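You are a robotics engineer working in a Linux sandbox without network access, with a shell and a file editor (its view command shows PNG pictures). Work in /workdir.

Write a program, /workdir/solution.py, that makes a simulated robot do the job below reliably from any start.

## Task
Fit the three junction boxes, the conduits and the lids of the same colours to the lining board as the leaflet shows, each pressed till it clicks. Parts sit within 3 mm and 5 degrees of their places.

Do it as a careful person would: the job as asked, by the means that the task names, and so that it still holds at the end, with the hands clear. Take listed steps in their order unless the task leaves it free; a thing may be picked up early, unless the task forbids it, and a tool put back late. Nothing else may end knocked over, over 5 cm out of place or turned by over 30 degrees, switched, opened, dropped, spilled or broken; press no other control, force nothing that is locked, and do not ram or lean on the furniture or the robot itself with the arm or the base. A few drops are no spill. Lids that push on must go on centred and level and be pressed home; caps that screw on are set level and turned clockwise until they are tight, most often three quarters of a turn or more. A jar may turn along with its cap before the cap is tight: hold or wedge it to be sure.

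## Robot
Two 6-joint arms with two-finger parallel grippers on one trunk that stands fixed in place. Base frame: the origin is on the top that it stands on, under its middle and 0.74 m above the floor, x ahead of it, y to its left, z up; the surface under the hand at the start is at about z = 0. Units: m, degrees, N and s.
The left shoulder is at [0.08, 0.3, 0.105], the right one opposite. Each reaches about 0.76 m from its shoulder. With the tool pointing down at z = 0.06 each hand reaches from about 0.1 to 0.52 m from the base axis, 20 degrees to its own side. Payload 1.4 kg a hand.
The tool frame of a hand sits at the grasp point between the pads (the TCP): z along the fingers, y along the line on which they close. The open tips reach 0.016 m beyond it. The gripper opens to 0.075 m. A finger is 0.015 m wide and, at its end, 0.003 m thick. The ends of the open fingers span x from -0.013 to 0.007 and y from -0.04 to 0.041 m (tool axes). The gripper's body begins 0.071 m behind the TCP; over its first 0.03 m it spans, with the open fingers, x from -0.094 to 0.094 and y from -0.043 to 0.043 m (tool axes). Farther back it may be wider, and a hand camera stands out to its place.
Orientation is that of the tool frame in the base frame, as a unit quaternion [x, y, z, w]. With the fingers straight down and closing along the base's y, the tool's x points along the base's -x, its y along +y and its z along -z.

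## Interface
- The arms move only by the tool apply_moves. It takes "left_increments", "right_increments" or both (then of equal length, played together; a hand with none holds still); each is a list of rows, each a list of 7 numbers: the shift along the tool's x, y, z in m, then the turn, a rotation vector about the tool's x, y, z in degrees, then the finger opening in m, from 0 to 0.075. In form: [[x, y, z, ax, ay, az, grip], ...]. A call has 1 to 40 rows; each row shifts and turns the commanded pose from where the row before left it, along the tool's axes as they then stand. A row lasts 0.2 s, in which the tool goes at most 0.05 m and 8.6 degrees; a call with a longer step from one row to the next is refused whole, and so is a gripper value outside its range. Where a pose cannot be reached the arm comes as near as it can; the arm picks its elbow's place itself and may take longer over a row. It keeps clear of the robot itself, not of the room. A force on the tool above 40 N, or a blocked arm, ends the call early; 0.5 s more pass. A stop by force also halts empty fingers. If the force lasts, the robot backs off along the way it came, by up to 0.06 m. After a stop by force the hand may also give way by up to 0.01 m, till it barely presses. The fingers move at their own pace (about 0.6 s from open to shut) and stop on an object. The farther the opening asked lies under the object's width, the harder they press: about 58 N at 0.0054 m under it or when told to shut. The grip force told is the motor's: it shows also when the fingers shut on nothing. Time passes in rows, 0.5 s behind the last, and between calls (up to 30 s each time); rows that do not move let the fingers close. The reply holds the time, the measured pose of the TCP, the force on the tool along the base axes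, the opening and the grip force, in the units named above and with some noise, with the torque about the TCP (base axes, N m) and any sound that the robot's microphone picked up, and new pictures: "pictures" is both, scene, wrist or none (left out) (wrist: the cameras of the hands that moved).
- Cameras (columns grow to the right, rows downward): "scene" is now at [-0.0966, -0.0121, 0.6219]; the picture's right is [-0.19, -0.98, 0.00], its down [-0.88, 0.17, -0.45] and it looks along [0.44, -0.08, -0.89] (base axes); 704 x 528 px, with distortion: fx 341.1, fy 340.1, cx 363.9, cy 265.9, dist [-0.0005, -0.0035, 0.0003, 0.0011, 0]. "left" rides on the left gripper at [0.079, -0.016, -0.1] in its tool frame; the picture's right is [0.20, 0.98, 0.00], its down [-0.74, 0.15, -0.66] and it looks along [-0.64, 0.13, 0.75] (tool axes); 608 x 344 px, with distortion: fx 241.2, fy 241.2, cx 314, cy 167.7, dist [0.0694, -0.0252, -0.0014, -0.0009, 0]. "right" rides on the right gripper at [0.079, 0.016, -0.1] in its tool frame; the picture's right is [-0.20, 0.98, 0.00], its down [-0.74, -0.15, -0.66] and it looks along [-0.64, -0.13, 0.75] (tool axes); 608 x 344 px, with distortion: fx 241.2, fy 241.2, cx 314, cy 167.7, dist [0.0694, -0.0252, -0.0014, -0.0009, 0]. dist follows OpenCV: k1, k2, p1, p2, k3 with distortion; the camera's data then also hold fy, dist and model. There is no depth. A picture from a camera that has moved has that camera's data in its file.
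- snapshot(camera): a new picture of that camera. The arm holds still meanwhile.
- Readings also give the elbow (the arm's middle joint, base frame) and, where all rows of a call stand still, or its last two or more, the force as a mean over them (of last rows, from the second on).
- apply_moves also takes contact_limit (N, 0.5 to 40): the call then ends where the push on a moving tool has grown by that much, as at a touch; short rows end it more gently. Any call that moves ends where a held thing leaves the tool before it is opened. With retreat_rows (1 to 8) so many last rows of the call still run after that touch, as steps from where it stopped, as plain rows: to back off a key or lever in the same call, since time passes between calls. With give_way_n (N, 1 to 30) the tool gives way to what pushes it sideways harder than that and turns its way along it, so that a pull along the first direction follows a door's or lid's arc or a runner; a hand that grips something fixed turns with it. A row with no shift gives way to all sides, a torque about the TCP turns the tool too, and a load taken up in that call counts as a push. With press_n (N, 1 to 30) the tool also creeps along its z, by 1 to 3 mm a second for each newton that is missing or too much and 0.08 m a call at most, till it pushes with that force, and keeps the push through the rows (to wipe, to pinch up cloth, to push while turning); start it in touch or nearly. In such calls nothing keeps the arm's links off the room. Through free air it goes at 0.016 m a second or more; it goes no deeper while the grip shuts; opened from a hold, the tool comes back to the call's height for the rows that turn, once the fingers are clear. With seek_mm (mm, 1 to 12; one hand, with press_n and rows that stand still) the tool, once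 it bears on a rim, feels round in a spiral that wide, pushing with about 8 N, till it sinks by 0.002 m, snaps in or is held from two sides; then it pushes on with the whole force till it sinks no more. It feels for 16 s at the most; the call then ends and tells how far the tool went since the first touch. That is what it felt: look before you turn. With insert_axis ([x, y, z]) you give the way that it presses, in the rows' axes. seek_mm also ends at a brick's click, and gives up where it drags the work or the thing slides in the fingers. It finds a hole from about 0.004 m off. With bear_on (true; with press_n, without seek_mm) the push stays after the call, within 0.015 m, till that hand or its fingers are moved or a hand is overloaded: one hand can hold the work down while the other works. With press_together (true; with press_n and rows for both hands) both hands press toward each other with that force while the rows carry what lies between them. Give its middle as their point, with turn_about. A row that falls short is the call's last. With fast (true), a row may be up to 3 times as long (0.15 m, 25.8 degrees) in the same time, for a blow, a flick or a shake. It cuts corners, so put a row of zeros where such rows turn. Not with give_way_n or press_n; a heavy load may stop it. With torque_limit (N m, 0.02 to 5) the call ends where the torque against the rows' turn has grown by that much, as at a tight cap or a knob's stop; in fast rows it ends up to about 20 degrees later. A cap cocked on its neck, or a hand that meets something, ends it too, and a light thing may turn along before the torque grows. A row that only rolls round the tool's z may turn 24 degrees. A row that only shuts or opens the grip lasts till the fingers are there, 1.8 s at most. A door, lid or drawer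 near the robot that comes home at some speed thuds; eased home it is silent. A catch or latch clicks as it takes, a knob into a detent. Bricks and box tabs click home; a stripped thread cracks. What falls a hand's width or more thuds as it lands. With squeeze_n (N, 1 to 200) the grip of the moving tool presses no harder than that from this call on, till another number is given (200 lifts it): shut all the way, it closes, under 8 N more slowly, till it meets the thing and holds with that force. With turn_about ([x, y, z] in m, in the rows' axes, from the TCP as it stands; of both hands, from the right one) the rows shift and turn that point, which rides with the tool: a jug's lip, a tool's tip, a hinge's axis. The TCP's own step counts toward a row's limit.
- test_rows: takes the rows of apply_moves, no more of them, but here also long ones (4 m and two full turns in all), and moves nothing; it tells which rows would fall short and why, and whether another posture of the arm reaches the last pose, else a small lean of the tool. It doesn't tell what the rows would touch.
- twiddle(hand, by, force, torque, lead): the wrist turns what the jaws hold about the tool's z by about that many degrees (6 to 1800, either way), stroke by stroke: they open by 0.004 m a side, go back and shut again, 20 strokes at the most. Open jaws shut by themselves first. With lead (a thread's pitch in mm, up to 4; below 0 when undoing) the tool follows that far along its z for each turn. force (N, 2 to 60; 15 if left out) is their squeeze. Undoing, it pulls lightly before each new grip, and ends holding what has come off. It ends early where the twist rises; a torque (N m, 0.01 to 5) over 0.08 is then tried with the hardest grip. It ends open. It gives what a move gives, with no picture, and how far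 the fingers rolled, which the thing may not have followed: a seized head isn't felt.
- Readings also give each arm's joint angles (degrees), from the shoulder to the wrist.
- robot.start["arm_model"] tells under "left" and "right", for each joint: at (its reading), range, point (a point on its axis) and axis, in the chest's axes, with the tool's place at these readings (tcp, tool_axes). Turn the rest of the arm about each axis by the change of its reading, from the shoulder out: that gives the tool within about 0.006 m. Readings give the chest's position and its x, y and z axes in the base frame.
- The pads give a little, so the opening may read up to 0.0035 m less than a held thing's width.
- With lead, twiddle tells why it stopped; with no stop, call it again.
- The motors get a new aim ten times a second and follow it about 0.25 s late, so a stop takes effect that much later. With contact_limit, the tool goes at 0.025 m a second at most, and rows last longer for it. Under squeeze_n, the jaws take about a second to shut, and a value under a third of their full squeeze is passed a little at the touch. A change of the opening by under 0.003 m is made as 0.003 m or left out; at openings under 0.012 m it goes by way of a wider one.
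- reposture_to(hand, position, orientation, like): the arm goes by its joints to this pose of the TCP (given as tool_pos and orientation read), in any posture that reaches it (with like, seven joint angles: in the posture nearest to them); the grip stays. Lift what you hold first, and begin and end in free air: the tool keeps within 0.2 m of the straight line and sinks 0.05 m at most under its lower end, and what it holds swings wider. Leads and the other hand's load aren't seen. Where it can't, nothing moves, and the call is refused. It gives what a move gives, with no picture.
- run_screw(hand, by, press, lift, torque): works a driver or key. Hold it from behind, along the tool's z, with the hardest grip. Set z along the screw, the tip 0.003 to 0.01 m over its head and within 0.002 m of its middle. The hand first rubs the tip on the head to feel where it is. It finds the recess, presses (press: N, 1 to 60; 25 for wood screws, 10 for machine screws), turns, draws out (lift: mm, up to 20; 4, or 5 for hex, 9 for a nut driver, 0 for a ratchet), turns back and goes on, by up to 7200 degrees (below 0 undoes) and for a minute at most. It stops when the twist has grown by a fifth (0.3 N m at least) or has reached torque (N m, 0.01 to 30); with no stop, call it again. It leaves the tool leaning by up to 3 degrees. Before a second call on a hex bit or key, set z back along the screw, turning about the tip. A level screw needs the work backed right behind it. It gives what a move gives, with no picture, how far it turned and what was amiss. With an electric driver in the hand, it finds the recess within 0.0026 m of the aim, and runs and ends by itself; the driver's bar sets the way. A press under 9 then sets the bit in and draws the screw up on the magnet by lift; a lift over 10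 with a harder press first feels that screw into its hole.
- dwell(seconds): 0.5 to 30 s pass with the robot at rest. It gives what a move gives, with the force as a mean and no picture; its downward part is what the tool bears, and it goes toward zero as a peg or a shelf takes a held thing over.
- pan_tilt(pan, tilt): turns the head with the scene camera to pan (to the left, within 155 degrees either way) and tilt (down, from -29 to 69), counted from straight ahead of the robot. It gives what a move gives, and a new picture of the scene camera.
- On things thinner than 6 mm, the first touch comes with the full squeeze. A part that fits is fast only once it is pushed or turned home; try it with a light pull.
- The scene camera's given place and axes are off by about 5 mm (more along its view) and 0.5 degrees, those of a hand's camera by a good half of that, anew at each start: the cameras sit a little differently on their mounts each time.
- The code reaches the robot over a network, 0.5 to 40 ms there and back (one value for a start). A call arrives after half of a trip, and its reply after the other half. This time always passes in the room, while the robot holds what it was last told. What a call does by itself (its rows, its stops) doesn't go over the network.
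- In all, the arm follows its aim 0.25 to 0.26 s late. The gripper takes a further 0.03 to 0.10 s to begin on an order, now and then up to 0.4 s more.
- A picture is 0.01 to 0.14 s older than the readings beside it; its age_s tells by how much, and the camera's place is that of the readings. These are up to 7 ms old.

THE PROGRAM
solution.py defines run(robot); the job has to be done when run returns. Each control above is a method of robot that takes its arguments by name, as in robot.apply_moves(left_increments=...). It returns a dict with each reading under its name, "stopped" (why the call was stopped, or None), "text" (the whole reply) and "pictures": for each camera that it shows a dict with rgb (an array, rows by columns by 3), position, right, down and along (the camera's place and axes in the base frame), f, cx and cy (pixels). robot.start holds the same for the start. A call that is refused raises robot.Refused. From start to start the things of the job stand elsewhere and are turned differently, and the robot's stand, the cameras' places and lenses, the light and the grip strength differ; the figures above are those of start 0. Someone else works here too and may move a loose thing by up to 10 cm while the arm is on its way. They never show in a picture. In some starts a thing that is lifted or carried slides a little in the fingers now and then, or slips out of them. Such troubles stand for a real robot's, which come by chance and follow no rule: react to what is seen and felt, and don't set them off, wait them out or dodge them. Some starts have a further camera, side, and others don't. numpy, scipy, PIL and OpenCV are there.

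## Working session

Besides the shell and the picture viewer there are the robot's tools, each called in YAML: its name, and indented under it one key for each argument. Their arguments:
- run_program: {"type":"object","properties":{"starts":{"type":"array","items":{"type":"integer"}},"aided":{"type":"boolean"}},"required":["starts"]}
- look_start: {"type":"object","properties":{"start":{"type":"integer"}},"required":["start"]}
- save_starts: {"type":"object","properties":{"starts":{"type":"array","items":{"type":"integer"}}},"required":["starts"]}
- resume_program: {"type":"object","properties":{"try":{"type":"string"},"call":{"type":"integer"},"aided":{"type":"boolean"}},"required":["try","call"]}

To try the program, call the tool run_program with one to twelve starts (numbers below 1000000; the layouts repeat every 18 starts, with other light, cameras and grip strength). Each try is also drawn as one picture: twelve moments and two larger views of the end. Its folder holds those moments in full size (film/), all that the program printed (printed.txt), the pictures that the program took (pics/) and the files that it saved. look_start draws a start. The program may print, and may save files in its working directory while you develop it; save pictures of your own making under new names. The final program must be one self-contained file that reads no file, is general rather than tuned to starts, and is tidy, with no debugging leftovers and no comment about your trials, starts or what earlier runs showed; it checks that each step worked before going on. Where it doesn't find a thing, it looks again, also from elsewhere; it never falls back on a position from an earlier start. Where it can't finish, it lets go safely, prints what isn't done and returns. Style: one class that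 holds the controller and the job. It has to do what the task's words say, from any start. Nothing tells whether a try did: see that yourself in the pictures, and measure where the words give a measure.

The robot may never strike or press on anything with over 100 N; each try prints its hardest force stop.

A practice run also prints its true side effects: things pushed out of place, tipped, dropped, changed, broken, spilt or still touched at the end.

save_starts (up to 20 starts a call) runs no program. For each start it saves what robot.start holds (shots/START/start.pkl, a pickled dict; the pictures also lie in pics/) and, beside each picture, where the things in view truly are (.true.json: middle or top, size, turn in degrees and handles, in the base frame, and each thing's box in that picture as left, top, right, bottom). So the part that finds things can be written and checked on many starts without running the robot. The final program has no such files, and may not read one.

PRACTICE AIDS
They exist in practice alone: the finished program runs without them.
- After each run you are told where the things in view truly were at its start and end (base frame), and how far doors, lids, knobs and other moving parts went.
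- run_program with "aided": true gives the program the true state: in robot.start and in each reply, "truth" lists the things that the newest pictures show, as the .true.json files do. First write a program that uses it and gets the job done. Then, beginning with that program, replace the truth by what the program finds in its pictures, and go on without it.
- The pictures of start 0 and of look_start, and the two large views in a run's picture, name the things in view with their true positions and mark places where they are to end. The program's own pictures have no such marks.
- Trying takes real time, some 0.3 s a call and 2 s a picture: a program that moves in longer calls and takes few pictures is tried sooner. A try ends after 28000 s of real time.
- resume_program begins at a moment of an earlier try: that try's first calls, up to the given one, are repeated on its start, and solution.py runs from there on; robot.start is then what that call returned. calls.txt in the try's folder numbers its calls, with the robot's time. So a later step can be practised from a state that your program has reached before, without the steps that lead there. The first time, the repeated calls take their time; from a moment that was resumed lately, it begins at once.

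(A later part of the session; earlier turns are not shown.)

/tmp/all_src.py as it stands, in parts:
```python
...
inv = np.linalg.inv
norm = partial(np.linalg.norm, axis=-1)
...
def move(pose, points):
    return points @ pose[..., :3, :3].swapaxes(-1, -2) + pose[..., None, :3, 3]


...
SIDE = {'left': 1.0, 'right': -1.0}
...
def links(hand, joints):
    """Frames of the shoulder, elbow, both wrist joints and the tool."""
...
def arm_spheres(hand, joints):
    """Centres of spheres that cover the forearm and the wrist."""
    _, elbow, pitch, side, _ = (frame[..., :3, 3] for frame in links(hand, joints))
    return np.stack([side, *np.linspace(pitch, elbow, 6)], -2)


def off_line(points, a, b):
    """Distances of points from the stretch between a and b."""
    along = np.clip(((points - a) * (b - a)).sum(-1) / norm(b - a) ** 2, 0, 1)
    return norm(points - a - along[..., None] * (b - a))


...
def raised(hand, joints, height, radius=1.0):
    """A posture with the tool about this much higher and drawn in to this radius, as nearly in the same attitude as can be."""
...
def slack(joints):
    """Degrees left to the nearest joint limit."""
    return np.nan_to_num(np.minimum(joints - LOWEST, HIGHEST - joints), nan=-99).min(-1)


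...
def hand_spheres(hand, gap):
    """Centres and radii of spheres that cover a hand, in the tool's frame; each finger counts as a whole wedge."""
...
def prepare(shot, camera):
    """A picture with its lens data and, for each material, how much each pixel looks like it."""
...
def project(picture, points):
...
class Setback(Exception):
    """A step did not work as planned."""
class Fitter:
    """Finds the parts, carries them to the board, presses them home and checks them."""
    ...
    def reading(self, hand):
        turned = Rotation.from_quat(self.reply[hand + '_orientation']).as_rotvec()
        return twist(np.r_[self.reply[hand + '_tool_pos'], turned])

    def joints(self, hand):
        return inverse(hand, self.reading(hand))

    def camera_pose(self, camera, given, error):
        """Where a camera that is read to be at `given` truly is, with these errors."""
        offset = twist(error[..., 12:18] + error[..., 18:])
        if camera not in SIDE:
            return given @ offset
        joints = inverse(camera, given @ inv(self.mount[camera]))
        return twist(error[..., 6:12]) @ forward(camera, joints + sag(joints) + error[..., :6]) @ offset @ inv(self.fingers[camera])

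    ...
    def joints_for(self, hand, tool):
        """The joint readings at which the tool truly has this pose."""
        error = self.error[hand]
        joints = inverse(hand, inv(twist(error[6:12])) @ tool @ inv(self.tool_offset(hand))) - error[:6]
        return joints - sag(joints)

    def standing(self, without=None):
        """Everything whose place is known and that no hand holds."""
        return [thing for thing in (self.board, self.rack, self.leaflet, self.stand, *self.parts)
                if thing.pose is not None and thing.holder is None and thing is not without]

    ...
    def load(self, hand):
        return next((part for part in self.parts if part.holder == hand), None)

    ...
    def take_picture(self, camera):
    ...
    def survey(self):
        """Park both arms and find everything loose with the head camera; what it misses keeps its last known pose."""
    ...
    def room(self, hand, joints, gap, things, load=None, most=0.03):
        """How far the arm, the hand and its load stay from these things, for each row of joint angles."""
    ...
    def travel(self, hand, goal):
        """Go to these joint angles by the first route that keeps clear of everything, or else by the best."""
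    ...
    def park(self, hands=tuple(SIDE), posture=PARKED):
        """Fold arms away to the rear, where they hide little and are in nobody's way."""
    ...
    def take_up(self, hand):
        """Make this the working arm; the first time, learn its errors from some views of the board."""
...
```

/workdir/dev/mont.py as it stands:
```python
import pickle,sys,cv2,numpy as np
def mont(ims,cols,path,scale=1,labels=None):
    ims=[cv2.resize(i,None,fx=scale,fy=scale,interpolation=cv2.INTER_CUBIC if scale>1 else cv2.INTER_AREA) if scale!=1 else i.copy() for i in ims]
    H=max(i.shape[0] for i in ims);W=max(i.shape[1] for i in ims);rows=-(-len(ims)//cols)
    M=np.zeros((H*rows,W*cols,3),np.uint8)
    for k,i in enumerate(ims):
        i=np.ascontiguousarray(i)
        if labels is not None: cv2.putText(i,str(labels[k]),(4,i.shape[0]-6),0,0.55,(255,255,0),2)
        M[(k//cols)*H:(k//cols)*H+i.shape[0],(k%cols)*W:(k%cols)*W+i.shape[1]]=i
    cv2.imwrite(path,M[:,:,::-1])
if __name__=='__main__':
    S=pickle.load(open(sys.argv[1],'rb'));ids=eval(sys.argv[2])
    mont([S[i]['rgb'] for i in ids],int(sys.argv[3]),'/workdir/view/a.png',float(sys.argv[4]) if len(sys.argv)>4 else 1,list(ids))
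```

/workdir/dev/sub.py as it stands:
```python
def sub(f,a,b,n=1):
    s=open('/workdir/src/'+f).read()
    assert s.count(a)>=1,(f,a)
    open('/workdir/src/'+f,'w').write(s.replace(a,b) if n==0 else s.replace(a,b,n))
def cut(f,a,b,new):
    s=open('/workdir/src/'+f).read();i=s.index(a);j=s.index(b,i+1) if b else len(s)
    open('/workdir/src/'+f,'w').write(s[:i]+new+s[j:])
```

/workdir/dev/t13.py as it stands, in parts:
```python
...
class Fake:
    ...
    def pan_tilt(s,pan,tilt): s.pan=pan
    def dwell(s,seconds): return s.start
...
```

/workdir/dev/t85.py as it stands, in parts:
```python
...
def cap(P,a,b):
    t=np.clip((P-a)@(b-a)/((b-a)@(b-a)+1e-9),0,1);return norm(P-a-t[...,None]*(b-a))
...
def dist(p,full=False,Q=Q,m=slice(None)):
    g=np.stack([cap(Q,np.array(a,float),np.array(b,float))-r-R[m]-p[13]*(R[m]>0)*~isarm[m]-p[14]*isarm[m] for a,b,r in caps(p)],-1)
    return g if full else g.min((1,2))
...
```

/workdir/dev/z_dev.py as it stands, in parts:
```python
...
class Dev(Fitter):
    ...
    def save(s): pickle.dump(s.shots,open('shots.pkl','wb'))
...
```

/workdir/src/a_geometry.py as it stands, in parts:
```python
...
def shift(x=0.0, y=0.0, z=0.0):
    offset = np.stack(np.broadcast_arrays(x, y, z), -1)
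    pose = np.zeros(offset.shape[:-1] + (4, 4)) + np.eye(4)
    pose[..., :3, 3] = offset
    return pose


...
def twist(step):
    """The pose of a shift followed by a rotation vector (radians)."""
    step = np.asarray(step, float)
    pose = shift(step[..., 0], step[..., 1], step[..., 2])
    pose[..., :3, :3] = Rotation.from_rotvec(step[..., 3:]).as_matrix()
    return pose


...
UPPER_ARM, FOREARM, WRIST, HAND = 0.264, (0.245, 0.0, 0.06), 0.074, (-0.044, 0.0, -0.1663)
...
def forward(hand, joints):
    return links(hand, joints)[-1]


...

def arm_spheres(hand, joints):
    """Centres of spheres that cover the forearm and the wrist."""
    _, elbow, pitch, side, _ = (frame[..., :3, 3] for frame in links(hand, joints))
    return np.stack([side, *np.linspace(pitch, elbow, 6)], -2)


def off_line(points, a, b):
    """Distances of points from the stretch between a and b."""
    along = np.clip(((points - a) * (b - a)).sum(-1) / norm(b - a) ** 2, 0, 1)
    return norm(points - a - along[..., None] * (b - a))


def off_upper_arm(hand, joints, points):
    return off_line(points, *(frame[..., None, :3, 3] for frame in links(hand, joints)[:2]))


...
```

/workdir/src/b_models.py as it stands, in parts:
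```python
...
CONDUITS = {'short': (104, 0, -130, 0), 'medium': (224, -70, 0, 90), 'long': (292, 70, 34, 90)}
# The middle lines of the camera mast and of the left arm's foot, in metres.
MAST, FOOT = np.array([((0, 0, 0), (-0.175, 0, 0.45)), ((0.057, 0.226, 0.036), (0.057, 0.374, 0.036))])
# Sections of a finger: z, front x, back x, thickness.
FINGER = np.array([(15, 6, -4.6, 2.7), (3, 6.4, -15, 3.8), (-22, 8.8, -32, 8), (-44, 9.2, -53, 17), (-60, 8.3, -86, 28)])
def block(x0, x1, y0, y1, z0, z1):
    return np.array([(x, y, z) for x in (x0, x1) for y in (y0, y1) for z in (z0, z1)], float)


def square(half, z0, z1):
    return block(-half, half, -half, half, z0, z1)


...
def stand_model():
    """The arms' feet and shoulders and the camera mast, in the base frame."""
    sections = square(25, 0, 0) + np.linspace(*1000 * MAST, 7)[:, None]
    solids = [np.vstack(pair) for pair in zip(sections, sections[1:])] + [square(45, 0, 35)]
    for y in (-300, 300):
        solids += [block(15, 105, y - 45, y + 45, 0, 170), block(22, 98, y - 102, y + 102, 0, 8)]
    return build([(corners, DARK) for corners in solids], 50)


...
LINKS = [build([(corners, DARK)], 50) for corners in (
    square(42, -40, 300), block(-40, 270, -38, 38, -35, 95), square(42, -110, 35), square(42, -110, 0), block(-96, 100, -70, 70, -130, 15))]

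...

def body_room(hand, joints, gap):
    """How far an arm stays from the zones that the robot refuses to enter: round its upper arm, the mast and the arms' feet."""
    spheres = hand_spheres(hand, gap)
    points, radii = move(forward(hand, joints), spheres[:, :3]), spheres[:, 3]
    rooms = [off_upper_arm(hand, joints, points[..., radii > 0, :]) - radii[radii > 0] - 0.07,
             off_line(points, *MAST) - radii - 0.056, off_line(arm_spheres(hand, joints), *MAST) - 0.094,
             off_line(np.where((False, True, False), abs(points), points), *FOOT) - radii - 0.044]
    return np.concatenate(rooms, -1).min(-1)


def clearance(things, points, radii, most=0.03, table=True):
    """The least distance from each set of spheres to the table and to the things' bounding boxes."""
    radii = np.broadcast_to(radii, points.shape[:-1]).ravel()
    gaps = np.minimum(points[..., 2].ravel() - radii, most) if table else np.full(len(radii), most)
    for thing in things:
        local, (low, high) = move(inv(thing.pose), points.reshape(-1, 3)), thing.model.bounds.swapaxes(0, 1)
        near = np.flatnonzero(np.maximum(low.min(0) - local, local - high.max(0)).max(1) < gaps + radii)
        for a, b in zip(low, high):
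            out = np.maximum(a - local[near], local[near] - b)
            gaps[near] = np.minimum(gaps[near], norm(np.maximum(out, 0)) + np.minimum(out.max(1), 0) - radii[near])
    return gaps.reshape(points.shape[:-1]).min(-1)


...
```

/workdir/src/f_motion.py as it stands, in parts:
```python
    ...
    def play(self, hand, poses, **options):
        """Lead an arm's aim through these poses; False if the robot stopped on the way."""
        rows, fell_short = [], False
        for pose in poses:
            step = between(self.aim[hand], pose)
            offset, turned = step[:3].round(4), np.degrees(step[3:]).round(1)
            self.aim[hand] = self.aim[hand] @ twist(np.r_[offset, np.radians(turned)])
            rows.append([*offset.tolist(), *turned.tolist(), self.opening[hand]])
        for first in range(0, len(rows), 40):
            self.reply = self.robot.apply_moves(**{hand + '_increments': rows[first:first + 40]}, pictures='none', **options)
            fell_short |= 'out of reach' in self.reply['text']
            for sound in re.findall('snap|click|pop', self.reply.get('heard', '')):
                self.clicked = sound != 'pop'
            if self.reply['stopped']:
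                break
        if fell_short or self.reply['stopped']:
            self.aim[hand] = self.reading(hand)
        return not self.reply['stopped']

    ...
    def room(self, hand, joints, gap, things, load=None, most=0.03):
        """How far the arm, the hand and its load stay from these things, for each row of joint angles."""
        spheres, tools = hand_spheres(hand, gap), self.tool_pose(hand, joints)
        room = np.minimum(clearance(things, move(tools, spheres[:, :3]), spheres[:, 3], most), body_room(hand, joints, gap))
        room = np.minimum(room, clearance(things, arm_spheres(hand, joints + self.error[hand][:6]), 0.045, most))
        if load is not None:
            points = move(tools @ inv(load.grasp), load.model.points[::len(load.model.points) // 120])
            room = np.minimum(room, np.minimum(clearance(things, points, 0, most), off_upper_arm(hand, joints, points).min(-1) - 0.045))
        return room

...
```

View /workdir/view/a.png

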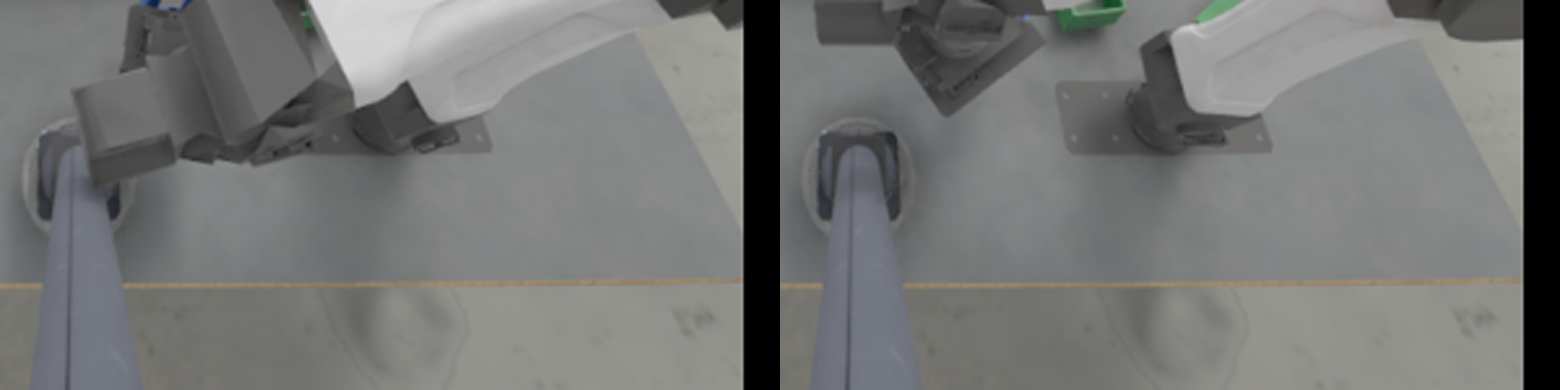

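```bash
cd /workdir/dev && grep -n "plan" ../runs/029_start40/log.txt | sed -n 1,12p | cut -c1-220; cat > t91.py <<'E'
exec(open('t85.py').read().split('# keep the')[0])
p1=np.array([35,-140,22,-5,25,55,58,225,34,41,58,133,35,-3,-6.])
d1=dist(p1)
Mi=np.diag([1,-1,1,1.])
LP=np.array([links(h,q)[2] if h=='right' else Mi@links(h,q)[2]@Mi for h,g,q,y in S]);LP[:,:3,3]*=1000
LS=np.array([links(h,q)[3] if h=='right' else Mi@links(h,q)[3]@Mi for h,g,q,y in S]);LS[:,:3,3]*=1000
for name,L,c0 in (('pitch',LP,(80,0,-74)),('side',LS,(80,0,0))):
  for fixed in (0,1):
    def extra(p):
        C=(L@np.r_[p[:3],1])[:,:3];return cap(C,np.array([p[4],0,0]),np.array([p[5],0,450]))-p[3]
    p0=np.r_[c0,70,35,-140.]
    def res(p): return np.r_[np.sqrt(np.sqrt(1+np.maximum(np.minimum(d1,extra(p))*(2*Y-1),0)**2)-1+1e-9),(p-p0)/np.r_[50,50,50,50,[[50,50],[0.1,0.1]][fixed]]]
    r=least_squares(res,p0,x_scale=5,max_nfev=100);d=np.minimum(d1,extra(r.x))
    print(name,r.x.round(0),round(r.cost),'blocked',np.percentile(d[Y==1],[50,80,90,95,99,100]).round(1),'free',np.percentile(d[Y==0],[50,20,10,5,1,0]).round(1),(extra(r.x)<d1)[Y==1].sum())
    Lc=links('right',np.array([97.8,-13.3,125.4,70.6,22.8,-75.3]))[2+(name=='side')].copy();Lc[:3,3]*=1000;C=(Lc@np.r_[r.x[:3],1])[:3]
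    print('   contact case',C.round(0),cap(C,np.array([r.x[4],0,0]),np.array([r.x[5],0,450]))-r.x[3])
E
OMP_NUM_THREADS=1 python3 t91.py
```

```text
12: plan orange box right stage [ 100. -100.   12.    0.    0.  -45.] cost 1.7 q [-81.  15. 107.  52.  -7. -44.] -> [ 82. -11. 134.  51.   7.  53.] 1.4s
19: plan orange box right stage [ 100. -100.   12.    0.    0.  -45.] cost 2.1 q [-75.  16. 107.  59.  -8. -44.] -> [ 76.  -8. 132.  58.   6.  64.] 1.4s
31: plan orange box right final cost 0.2 q [ 73. -15. 138.  49.  -8. -22.] -> [ 46.   8. 110.  57.  10.  48.] 0.1s
34: plan orange box right final cost 0.2 q [ 73. -16. 138.  50.  -8. -23.] -> [ 46.   8. 110.  58.  10.  48.] 0.1s
63: plan blue box right stage [ 100. -100.   12.    0.    0.  -45.] cost 5.2 q [-30.  29.  90.  53.  -1.   8.] -> [ 70. -11. 134.  57.  14.  69.] 1.8s
66: plan blue box right stage [ 100. -100.   12.    0.    0.  -45.] cost 5.2 q [-30.  29.  89.  53.  -0.  11.] -> [ 70. -11. 134.  57.  14.  69.] 1.9s
78: plan blue box right final cost 3.5 q [  61.  -11.  136.   62.   -0. -101.] -> [ -6.   2. 118.  67.  -1.  11.] 0.1s
81: plan blue box right final cost 3.4 q [  61.  -12.  137.   62.   -1. -101.] -> [ -6.   2. 118.  67.  -1.  11.] 0.1s
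106: plan green box right stage [ 120. -100.   12.    0.    0.   90.] cost 7.3 q [-35.  51.  64.  27. -21. -13.] -> [ 94.  -7. 138.  59. -48. -91.] 1.6s
109: plan green box right stage [ 120. -100.   12.    0.    0.   90.] cost 7.5 q [-34.  54.  59.  31. -24. -17.] -> [ 94.  -7. 138.  59. -49. -90.] 1.6s
127: plan green box right final cost 1.0 q [ 66. -12. 136.  49.   6.  28.] -> [ -4.  16. 101.  54.  -0.   9.] 0.1s
131: plan green box right final cost 0.6 q [ 67. -11. 135.  49.   7.  30.] -> [ -4.  16. 101.  54.  -0.   9.] 0.1s
pitch [  71.    6.  -83.   51.   25. -145.] 1143 blocked [-1.5  2.   3.7  5.5  9.4 20.8] free [  4.2  -1.   -3.1  -5.4  -8.7 -15.7] 71
   contact case [ 17. -28. 239.] 30.131159850832333
pitch [  69.   -0.  -83.   50.   35. -140.] 1144 blocked [-1.5  2.   3.8  5.5  9.4 20.8] free [  4.1  -1.   -3.1  -5.4  -8.7 -15.7] 71
   contact case [ 23. -28. 239.] 30.40824945132367
side [  66.   -4.   -5.   52.   39. -131.] 1144 blocked [-1.5  1.9  3.8  5.5  9.4 20.8] free [  4.1  -1.   -3.2  -5.4  -8.7 -15.7] 72
   contact case [ 25. -31. 242.] 26.779416086788316
side [  70.    2.   -4.   51.   35. -140.] 1144 blocked [-1.5  2.   3.8  5.5  9.4 20.8] free [  4.1  -1.   -3.2  -5.4  -8.7 -15.7] 70
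   contact case [ 20. -28. 245.] 28.544761902071023
```

```bash
cd /workdir && cat > dev/r12.py <<'E'
def run(robot):
    F=Dev(Spy(robot))
    try:
        F.survey();F.take_up('left')
        def aimcam(h,eye,at):
            z=np.array(at,float)-eye;z/=norm(z);best=None
            for r in range(0,360,10):
                x=np.cross(z,(0,0,1));x/=norm(x);C=np.eye(4);C[:3,:3]=np.c_[x,np.cross(z,x),z];C[:3,3]=eye
                for p in (0,10,20):
                    q=F.joints_for(h,C@rz(r)@rx(-p)@F.fingers[h])
                    if slack(q)>3 and F.room(h,q,0.075,F.standing())>0.025 and (best is None or slack(q)>slack(best)): best=q
            return best
        F.park(['right'])
        for eye,at in (((0.08,0.25,0.3),(-0.03,0,0.2)),((0.0,0.2,0.25),(-0.03,0,0.2)),((0.15,0.2,0.35),(-0.03,0,0.25)),((0.1,0.15,0.25),(-0.03,0,0.15))):
            q=aimcam('left',np.array(eye),at);print(q)
            if q is not None: F.travel('left',q);F.take_picture('left')
        F.park(['left'])
        for q in ([70,-10,125,65,0,-60],[45,-10,110,70,0,0],[0,-15,85,70,0,0]):
            F.travel('right',np.array(q,float));F.robot.pan_tilt(pan=-20,tilt=65);F.reply=F.robot.dwell(seconds=0.5);F.take_picture('scene')
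        F.travel('right',np.array([20,-10,115,70,0,0.]))
        for eye in ((0.3,0.1,0.3),(0.25,0.05,0.35),(0.35,0.1,0.25)):
            q=aimcam('left',np.array(eye),(0.3,-0.22,0.28));print(q)
            if q is not None: F.travel('left',q);F.take_picture('left')
    finally: F.save()
E
./mk r12
```

```text
(no output)
```

run_program:
  starts: [207]
  aided: true

```text
start 207: the program ran to its end; ended at 116 s after 54 calls; force stops 0; side effects: none; picture: runs/043_start207/film.png
truly, at the start (base frame, m): junction box middle [0.325, -0.225, 0.027], turned 159.0 degrees; box lid middle [0.426, -0.39, 0.014], turned -41.0 degrees; junction box middle [0.531, -0.231, 0.027], turned -9.0 degrees; box lid middle [0.268, -0.33, 0.014], turned 59.0 degrees; junction box middle [0.175, -0.241, 0.027], turned -172.0 degrees; long conduit middle [0.301, 0.535, 0.01], turned -175.0 degrees; medium conduit middle [0.479, 0.289, 0.01], turned 178.0 degrees; short conduit middle [0.239, 0.331, 0.01], turned -104.0 degrees; leaflet middle [0.559, 0.047, 0.133], turned -91.0 degrees; insulating tape middle [0.71, 0.55, 0.01], turned -90.0 degrees
truly, at the end (base frame, m): junction box middle [0.325, -0.225, 0.027], turned 159.0 degrees; box lid middle [0.426, -0.39, 0.014], turned -41.0 degrees; junction box middle [0.531, -0.231, 0.027], turned -9.0 degrees; box lid middle [0.268, -0.33, 0.014], turned 59.0 degrees; junction box middle [0.175, -0.241, 0.027], turned -172.0 degrees; box lid middle [0.152, -0.401, 0.014], turned -54.0 degrees; long conduit middle [0.301, 0.535, 0.01], turned -175.0 degrees; medium conduit middle [0.479, 0.289, 0.01], turned 178.0 degrees; short conduit middle [0.239, 0.331, 0.01], turned -104.0 degrees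; leaflet middle [0.559, 0.047, 0.133], turned -91.0 degrees
[-110.87  -44.57   99.28   72.63   -0.33  -20.14]
[-76.3  -40.1  123.02  47.88 -43.02  20.02]
[-115.81  -57.4   107.11   66.27    2.64  -75.33]
[-110.01  -41.15  118.07   54.06   -6.4   -51.93]
[-52.54 -22.55 107.23  23.33 -23.67 -59.75]
[-74.    -8.7   87.14  36.24   9.63 -59.27]
[-44.42  -9.27 102.58  28.02 -29.51 -61.34]
```

```bash
cd /workdir/dev && cat > t92.py <<'E'
from lib import *
S=pickle.load(open('../runs/043_start207/shots.pkl','rb'));ims=[]
F=Fitter(SimpleNamespace(start=pickle.load(open('../shots/9/start.pkl','rb'))))
for i in range(len(S)-10,len(S)):
    s=S[i];rgb=cv2.imdecode(s['jpg'],1);st=s['state'];vars(F).update(st['me']);F.reply=st['reply'];cam=s['camera']
    p=prepare(dict(s['shot'],rgb=rgb),cam)
    if cam in SIDE: p.given=F.reading(cam)@F.mount[cam]
    p.pose=F.camera_pose(cam,p.given,F.error[cam]);im=(255*(rgb/255.)**0.7).astype(np.uint8).copy()
    def dots(P,c,r=1):
        C=move(inv(p.pose),P)
        for u,z in zip(project(p,C),C):
            if z[2]>0.03 and norm(z[:2])<1.7*z[2]: cv2.circle(im,tuple(int(x) for x in u),r,c,-1)
    dots(np.linspace((0,0,0),(-0.175,0,0.45),10),(255,0,255),2);dots(np.linspace((0.035,0,0),(-0.14,0,0.45),10),(0,255,0),2)
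    L=links('right',F.joints('right'));dots(np.array([f[:3,3] for f in L]),(255,255,0),3);dots(move(L[2],np.array([[0.05,0,-0.074],[0.1,0,-0.074]])),(255,0,0),2)
    ims.append(im[-400:,:608] if cam=='scene' else im)
mont(ims,3,'../view/a.png',0.95,list(range(10)))
E
OMP_NUM_THREADS=1 python3 t92.py
```

```text
(no output)
```

View /workdir/view/a.png

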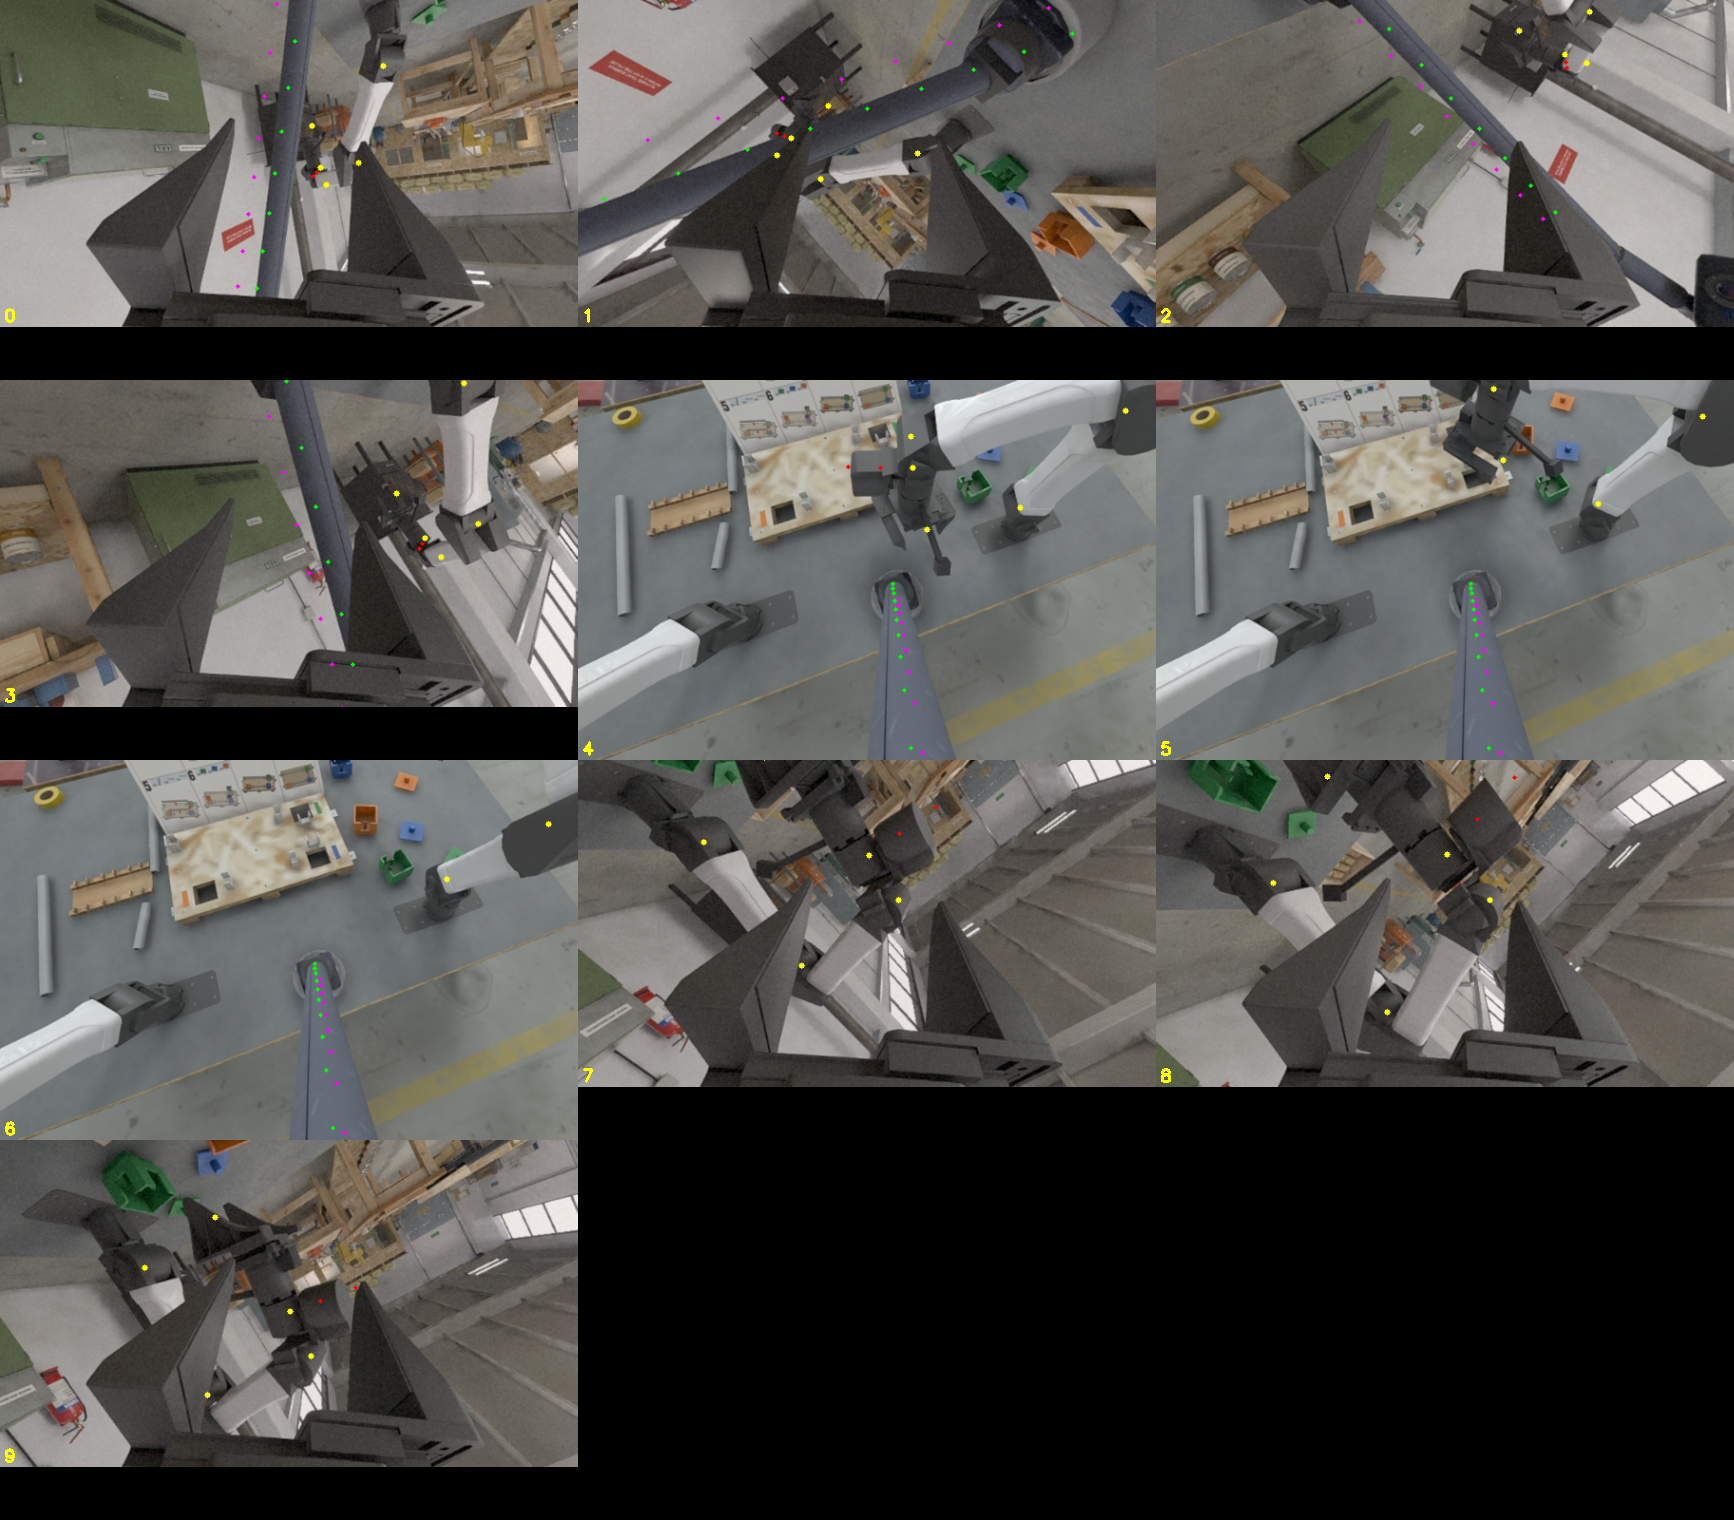

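```bash
cd /workdir/dev && cat > t93.py <<'E'
from lib import *
A,B=np.array([35,0,0.]),np.array([-140,0,450.])
def rep(h,q):
    L=links(h,q);C=1000*move(L[2],np.array([[0.06,0,-0.078]]))[0];sp=hand_spheres(h,0.055)*1000;P=move(L[4],sp[:,:3]/1000)*1000
    print(np.round(q),'motor',C.round(0),'to mast axis %.0f'%off_line(C,A,B),'arm',off_line(1000*arm_spheres(h,q),A,B).round(0),'hand %.0f'%(off_line(P,A,B)-sp[:,3]).min())
S=pickle.load(open('../runs/029_start40/shots.pkl','rb'))
F=Fitter(SimpleNamespace(start=pickle.load(open('../shots/4/start.pkl','rb'))))
for i in (25,26):
    vars(F).update(S[i]['state']['me']);F.reply=S[i]['state']['reply'];q=F.joints('right');rep('right',q);print(S[i]['call'],F.error['right'][:6].round(1),(F.error['right'][6:9]*1000).round(0))
rep('right',np.array([94,-7,138,59,-49,-90.]));rep('right',raised('right',np.array([94,-7,138,59,-49,-90.]),0.03))
rep('right',np.array([97.8,-13.3,125.4,70.6,22.8,-75.3]))
import glob
for d in ('036_start207','043_start207'):
  S=pickle.load(open('../runs/%s/shots.pkl'%d,'rb'));e=S[-1]['state']['me']['error']
  for h in SIDE: print(d,h,e[h][:6].round(1),(e[h][6:9]*1000).round(0),np.degrees(e[h][9:12]).round(1))
E
OMP_NUM_THREADS=1 python3 t93.py; grep "plan blue box" ../runs/036_start207/log.txt
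```

```text
[ 94. -11. 133.  68. -50. -91.] motor [ 40. -46. 199.] to mast axis 90 arm [136. 145. 185. 228. 273. 319. 366.] hand 92
125 [-0.7 -0.   0.5 -6.7  1.6 -4. ] [-28.  -6.  -3.]
[ 71.   2. 109.  78.  -2.  23.] motor [164.   9. 247.] to mast axis 210 arm [203. 230. 230. 240. 260. 286. 318.] hand 102
133 [-0.7 -0.   0.5 -6.7  1.6 -4. ] [-28.  -6.  -3.]
[ 94.  -7. 138.  59. -49. -90.] motor [ 42. -43. 164.] to mast axis 79 arm [126. 134. 174. 216. 260. 305. 349.] hand 90
[ 94. -10. 133.  67. -49. -90.] motor [ 42. -43. 194.] to mast axis 88 arm [133. 142. 182. 225. 270. 315. 362.] hand 91
[ 98. -13. 125.  71.  23. -75.] motor [ 24. -37. 245.] to mast axis 87 arm [131. 148. 189. 233. 280. 328. 376.] hand 47
036_start207 left [-0.3  0.9  0.1  1.5  1.3 -1.7] [11. -4. -2.] [-0.2 -1.  -0. ]
036_start207 right [-0.3  0.7 -0.1 -4.5  0.8 -2. ] [-15.  -4.  -1.] [-0.2 -0.9 -0. ]
043_start207 left [ 0.2  1.   0.2  1.2  1.  -2.1] [ 8. -3. -2.] [ 0.1 -0.9 -0. ]
043_start207 right [0.  0.8 0.4 0.  0.  0. ] [ 0.  0. -2.] [ 0.  -0.9  0. ]
 plan blue box right stage [ 100. -100.   12.    0.    0. -135.] cost 5.4 q [ -5.  47.  68.  66.  24. -95.] -> [ 43. -13. 146.  52.  25. -85.] 1.7s
 plan blue box right stage [140.   0.  12.   0.   0. 135.] cost 3.7 q [ 10.  38.  75.  48.  -8. -15.] -> [ 76.   1. 125.  37. -11. -27.] 1.8s
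 plan blue box right final cost 0.6 q [ 70.  10. 114.  53.  15.  66.] -> [ 47.   4. 114.  55. -11. -44.] 0.1s
 plan blue box right final cost -0.9 q [ 70.  10. 114.  54.  14.  65.] -> [ 47.   4. 114.  55. -11. -44.] 0.1s
```

```bash
cd /workdir/dev && python3 - <<'E'
from sub import *
cut('a_geometry.py','def arm_spheres','def off_line','''def arm_spheres(hand, joints):
    """Centres of spheres that cover the forearm, the wrist and the motor that juts out from it."""
    _, elbow, pitch, side, _ = links(hand, joints)
    return np.stack([pitch @ shift(0.065, 0, -WRIST), side, *np.linspace(pitch, elbow, 6)], -3)[..., :3, 3]


''')
cut('b_models.py','# The middle lines of the camera mast','# Sections of a finger','''# Ends and radius of the zones round the camera mast, its foot and the left arm's foot that the robot refuses to enter.
MAST = (35, 0, 0), (-140, 0, 450)
KEEP_OUT = (*MAST, 26), ((-5, 0, 0), (-5, 0, 25), 56), ((57, 226, 36), (57, 374, 36), 44)
''')
cut('b_models.py','    sections = square(25, 0, 0)','    for y in (-300, 300)','''    sections = square(26, 0, 0) + np.linspace(*MAST, 13)[:, None]
    solids = [np.vstack(pair) for pair in zip(sections, sections[1:])] + [square(45, 0, 50)]
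''')
cut('b_models.py','def body_room','def clearance','''def body_room(hand, joints, gap):
    """How far an arm stays from the zones that the robot refuses to enter, the one round its upper arm included."""
    spheres = hand_spheres(hand, gap)
    points, radii = move(forward(hand, joints), spheres[:, :3]), spheres[:, 3]
    rooms = [off_upper_arm(hand, joints, points[..., radii > 0, :]) - radii[radii > 0] - 0.07]
    points = np.concatenate([points, arm_spheres(hand, joints)], -2)
    points[..., 1] = abs(points[..., 1])
    radii = np.pad(radii, (0, points.shape[-2] - len(radii)), constant_values=0.035)
    rooms += [off_line(points, *np.array([a, b]) / 1000) - radii - radius / 1000 for a, b, radius in KEEP_OUT]
    return np.concatenate(rooms, -1).min(-1)


''')
sub('b_models.py','square(42, -110, 35), square','block(-42, 90, -42, 42, -110, 35), square')
sub('f_motion.py','''        room = np.minimum(room, clearance(things, arm_spheres(hand, joints + self.error[hand][:6]), 0.045, most))
''','''        arm = move(twist(self.error[hand][6:12]), arm_spheres(hand, joints + self.error[hand][:6]))
        room = np.minimum(room, clearance(things, arm, 0.045, most))
''')
sub('f_motion.py','''            if self.reply['stopped']:
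                break
''','''            if 'leant on' in self.reply['text']:
                self.aim[hand] = self.reading(hand)
                raise Setback('the arm touched something')
            if self.reply['stopped']:
                break
''')
E
cat > t94.py <<'E'
from lib import *
S,T,G,Y=pickle.load(open('zone.pkl','rb'))
d=np.array([1000*body_room(h,q,g) for h,g,q,y in S])
print('blocked',np.percentile(d[Y==1],[50,80,90,95,99,100]).round(1),'free',np.percentile(d[Y==0],[50,20,10,5,1,0]).round(1))
F=Fitter(SimpleNamespace(start=pickle.load(open('../shots/4/start.pkl','rb'))))
S=pickle.load(open('../runs/029_start40/shots.pkl','rb'));vars(F).update(S[25]['state']['me']);F.reply=S[25]['state']['reply']
print('029 contact',1000*F.room('right',F.joints('right'),0.055,[F.stand]))
S=pickle.load(open('../runs/036_start207/shots.pkl','rb'));vars(F).update(S[20]['state']['me'])
print('207 contact',1000*F.room('right',np.array([97.8,-13.3,125.4,70.6,22.8,-75.3]),0.055,[F.stand]))
E
OMP_NUM_THREADS=1 python3 t94.py; (OMP_NUM_THREADS=1 timeout 500 python3 t20.py 'range(18,27)' > /tmp/a.txt 2>&1 & OMP_NUM_THREADS=1 timeout 500 python3 t20.py 'range(27,36)' > /tmp/b.txt 2>&1; wait); cat /tmp/a.txt /tmp/b.txt | cut -c1-400
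```

```text
blocked [-5.1 -1.2  0.8  2.   5.7  9.9] free [  1.1  -4.7  -7.5  -9.7 -13.9 -22. ]
029 contact -23.061671445819314
207 contact -16.042376894513236
0 y-0.09 71s green box r* 2.1 l9 s-0 r23 l0 s9 r16 | green box r 0.4 l4 s-7 r23 l8 s-2 r7 | short conduit l* 2.1 l4 s-8 r7 l9 s-3 r9 x2 | short conduit r 0.1 l9 s2 r9 l8 s-2 r10 x-3
1 y-0.09 73s blue box r* 2.4 l22 s-12 r23 l26 s4 r23 | blue box r 0.3 l9 s2 r23 l8 s-2 r7 | short conduit l* 1.8 l3 s8 r9 l9 s-3 r9 x2 | short conduit r 0.1 l9 s2 r9 l8 s-2 r10 x-3
2 y-0.00 13s 
3 y-0.00 21s blue box r* 1.9 l7 s5 r23 l8 s-3 r23 | blue box r 0.4 l6 s7 r18 l7 s-5 r7 | green box r* 1.9 l6 s6 r23 l8 s-3 r23 | green box r 0.4 l6 s7 r18 l8 s-3 r7 | short conduit l 5.3 l11 s-8 r3 l22 s-6 r5 x2
4 y-0.20 37s orange box r* 1.7 l7 s-6 r23 l9 s4 r23 | orange box r 0.1 l5 s-7 r23 l7 s6 r11 | blue box r* 2.5 l9 s1 r23 l5 s-7 r23 | blue box r 0.9 l1 s1 r21 l0 s-0 r7 | green box r* 4.4 l39 s-15 r23 l41 s8 r23 | green box r 0.3 l9 s2 r23 l9 s1 r7 | long conduit l 4.4 l22 s13 r9 l38 s11 r15 x9
5 y0.20 61s green box r* 1.9 l7 s5 r23 l9 s3 r23 | green box l 0.3 l17 s-5 r23 l14 s9 r8 | short conduit l* 3.1 l7 s-5 r7 l9 s-3 r9 x-29 | short conduit l 0.1 l9 s-3 r9 l7 s5 r10 x-3 | orange lid r* 1.7 l8 s-3 r17 l9 s2 r17 | orange lid l 0.2 l16 s7 r17 l13 s10 r16
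6 y0.20 18s orange box r* 2.3 l8 s-2 r23 l9 s1 r23 | orange box l 0.8 l16 s4 r23 l2 s16 r11 | blue box r* 2.2 l17 s0 r23 l17 s1 r23 | blue box l 0.4 l16 s4 r23 l11 s12 r8
7 y0.21 17s blue box r* 2.2 l13 s-10 r23 l17 s5 r23 | blue box l 0.3 l9 s-3 r23 l6 s5 r7 | orange lid r* 1.8 l17 s-0 r17 l17 s-3 r17 | orange lid l 0.2 l17 s2 r17 l14 s9 r16
8 y0.10 19s orange box r* 1.8 l9 s1 r23 l7 s7 r23 | orange box l 0.2 l6 s-7 r18 l4 s-8 r11 | orange lid r* 1.8 l17 s-1 r17 l17 s-4 r17 | orange lid l 0.2 l17 s0 r17 l14 s9 r18
9 y0.05 16s blue box r* 3.9 l8 s32 r23 l33 s-5 r23 | blue box r 0.4 l2 s8 r23 l6 s-5 r7
10 y0.10 24s orange box r* 2.5 l2 s-8 r15 l9 s2 r17 | orange box l 0.9 l1 s-1 r8 l1 s-1 r11 | green box r* 2.2 l0 s9 r13 l4 s8 r23 | green box r 0.4 l15 s-7 r23 l12 s-11 r8 | orange lid r* 2.6 l7 s4 r17 l9 s0 r11 | orange lid l 1.0 l17 s0 r13 l13 s10 r18
11 y-0.10 22s orange box r* 1.7 l7 s-5 r23 l7 s7 r23 | orange box l 0.1 l6 s-7 r18 l8 s-5 r11 | blue box r* 2.8 l18 s17 r13 l26 s4 r23 | blue box r 0.6 l9 s2 r23 l8 s-2 r7 | green lid r* 3.1 l-13 s8 r10 l-11 s12 r17 | green lid r 0.2 l17 s-4 r12 l13 s-11 r18
12 y0.10 17s green box r* 2.0 l7 s-5 r23 l4 s8 r23 | green box r 0.3 l16 s-5 r23 l13 s-10 r8
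13 y0.05 15s green box r* 2.0 l1 s0 r10 l1 s1 r23 | green box r 0.3 l17 s5 r23 l14 s-9 r8
14 y0.09 21s orange box r* 1.6 l9 s1 r23 l9 s4 r23 | orange box l 0.1 l9 s-2 r23 l4 s-8 r11 | blue box r* 2.2 l14 s10 r23 l16 s-6 r23 | blue box r 0.4 l5 s8 r23 l6 s-6 r7 | orange lid r* 2.3 l25 s-2 r17 l26 s4 r17 | orange lid l 0.3 l3 s7 r17 l8 s2 r17
15 y-0.20 29s blue box r* 2.9 l15 s-9 r23 l6 s-15 r23 | blue box r 1.0 l1 s1 r21 l0 s-0 r7
16 y0.05 18s orange box r* 1.9 l16 s4 r23 l15 s-9 r23 | orange box l 0.3 l1 s-0 r14 l1 s-1 r11
17 y-0.10 79s orange box r* 1.9 l8 s-3 r23 l6 s7 r23 | orange box l 0.1 l6 s-8 r23 l8 s-5 r11 | short conduit l* 3.8 l14 s9 r4 l17 s-6 r9 x-25 | short conduit r 0.1 l9 s3 r9 l8 s-2 r10 x-3
```

```bash
cd /workdir && ./mk r10 && cd dev && OMP_NUM_THREADS=1 python3 -m cProfile -s tottime t20.py '[35]' | head -22 | cut -c1-150
```

```text
17 y-0.10 76s orange box r* 1.9 l8 s-3 r23 l6 s7 r23 | orange box l 0.1 l6 s-8 r23 l8 s-5 r11 | short conduit l* 3.8 l14 s9 r4 l17 s-6 r9 x-25 | short
         1839553 function calls (1824883 primitive calls) in 76.716 seconds

   Ordered by: internal time

   ncalls  tottime  percall  cumtime  percall filename:lineno(function)
   113661   38.530    0.000   38.530    0.000 {method 'reduce' of 'numpy.ufunc' objects}
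      282   24.514    0.087   64.151    0.227 all_src.py:327(clearance)
     5306    4.364    0.001    4.369    0.001 all_src.py:60(move)
     1088    3.443    0.003    7.721    0.007 all_src.py:128(off_line)
    63728    1.564    0.000    9.080    0.000 _linalg.py:2623(norm)
     9968    0.622    0.000    0.675    0.000 all_src.py:29(turn)
     1236    0.516    0.000    1.243    0.001 all_src.py:90(links)
      272    0.430    0.002    9.410    0.035 all_src.py:315(body_room)
       19    0.213    0.011    0.414    0.022 all_src.py:199(build)
      296    0.154    0.001    0.285    0.001 all_src.py:104(inverse)
    11539    0.109    0.000    0.119    0.000 shape_base.py:380(stack)
      140    0.089    0.001   71.728    0.512 all_src.py:1059(room)
      576    0.085    0.000    0.095    0.000 all_src.py:138(sag)
      412    0.082    0.000    0.160    0.000 all_src.py:304(hand_spheres)
     1238    0.078    0.000    0.104    0.000 function_base.py:26(linspace)
     4120    0.073    0.000    0.135    0.000 _linalg.py:557(inv)
```

resume_program:
  try: "035_start210"
  call: 31
  aided: true

```text
start 210: the program ran to its end; ended at 186 s after 50 calls; force stops 0; side effects: none; picture: runs/044_start210/film.png
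truly, at the start (base frame, m): junction box middle [0.065, -0.126, 0.027], turned -156.0 degrees; box lid middle [0.209, -0.259, 0.014], turned -17.0 degrees; junction box middle [0.416, -0.226, 0.027], turned 111.0 degrees; box lid middle [0.446, -0.342, 0.014], turned 1.0 degrees; junction box middle [0.323, -0.194, 0.027], turned 171.0 degrees; box lid middle [0.535, -0.216, 0.014], turned -135.0 degrees; long conduit middle [0.311, 0.58, 0.01], turned 11.0 degrees; medium conduit middle [0.357, 0.341, 0.01], turned 0.0 degrees; short conduit middle [0.36, 0.384, 0.022], turned -90.0 degrees; leaflet middle [0.566, 0.061, 0.133], turned -88.0 degrees
truly, at the end (base frame, m): junction box middle [0.255, 0.23, 0.056], turned -90.0 degrees; box lid middle [0.209, -0.259, 0.014], turned -17.0 degrees; junction box middle [0.416, -0.226, 0.027], turned 111.0 degrees; box lid middle [0.446, -0.342, 0.014], turned 1.0 degrees; junction box middle [0.323, -0.194, 0.027], turned 171.0 degrees; box lid middle [0.535, -0.216, 0.014], turned -135.0 degrees; long conduit middle [0.311, 0.58, 0.01], turned 11.0 degrees; medium conduit middle [0.357, 0.341, 0.01], turned 0.0 degrees; short conduit middle [0.36, 0.384, 0.022], turned -90.0 degrees
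True
```

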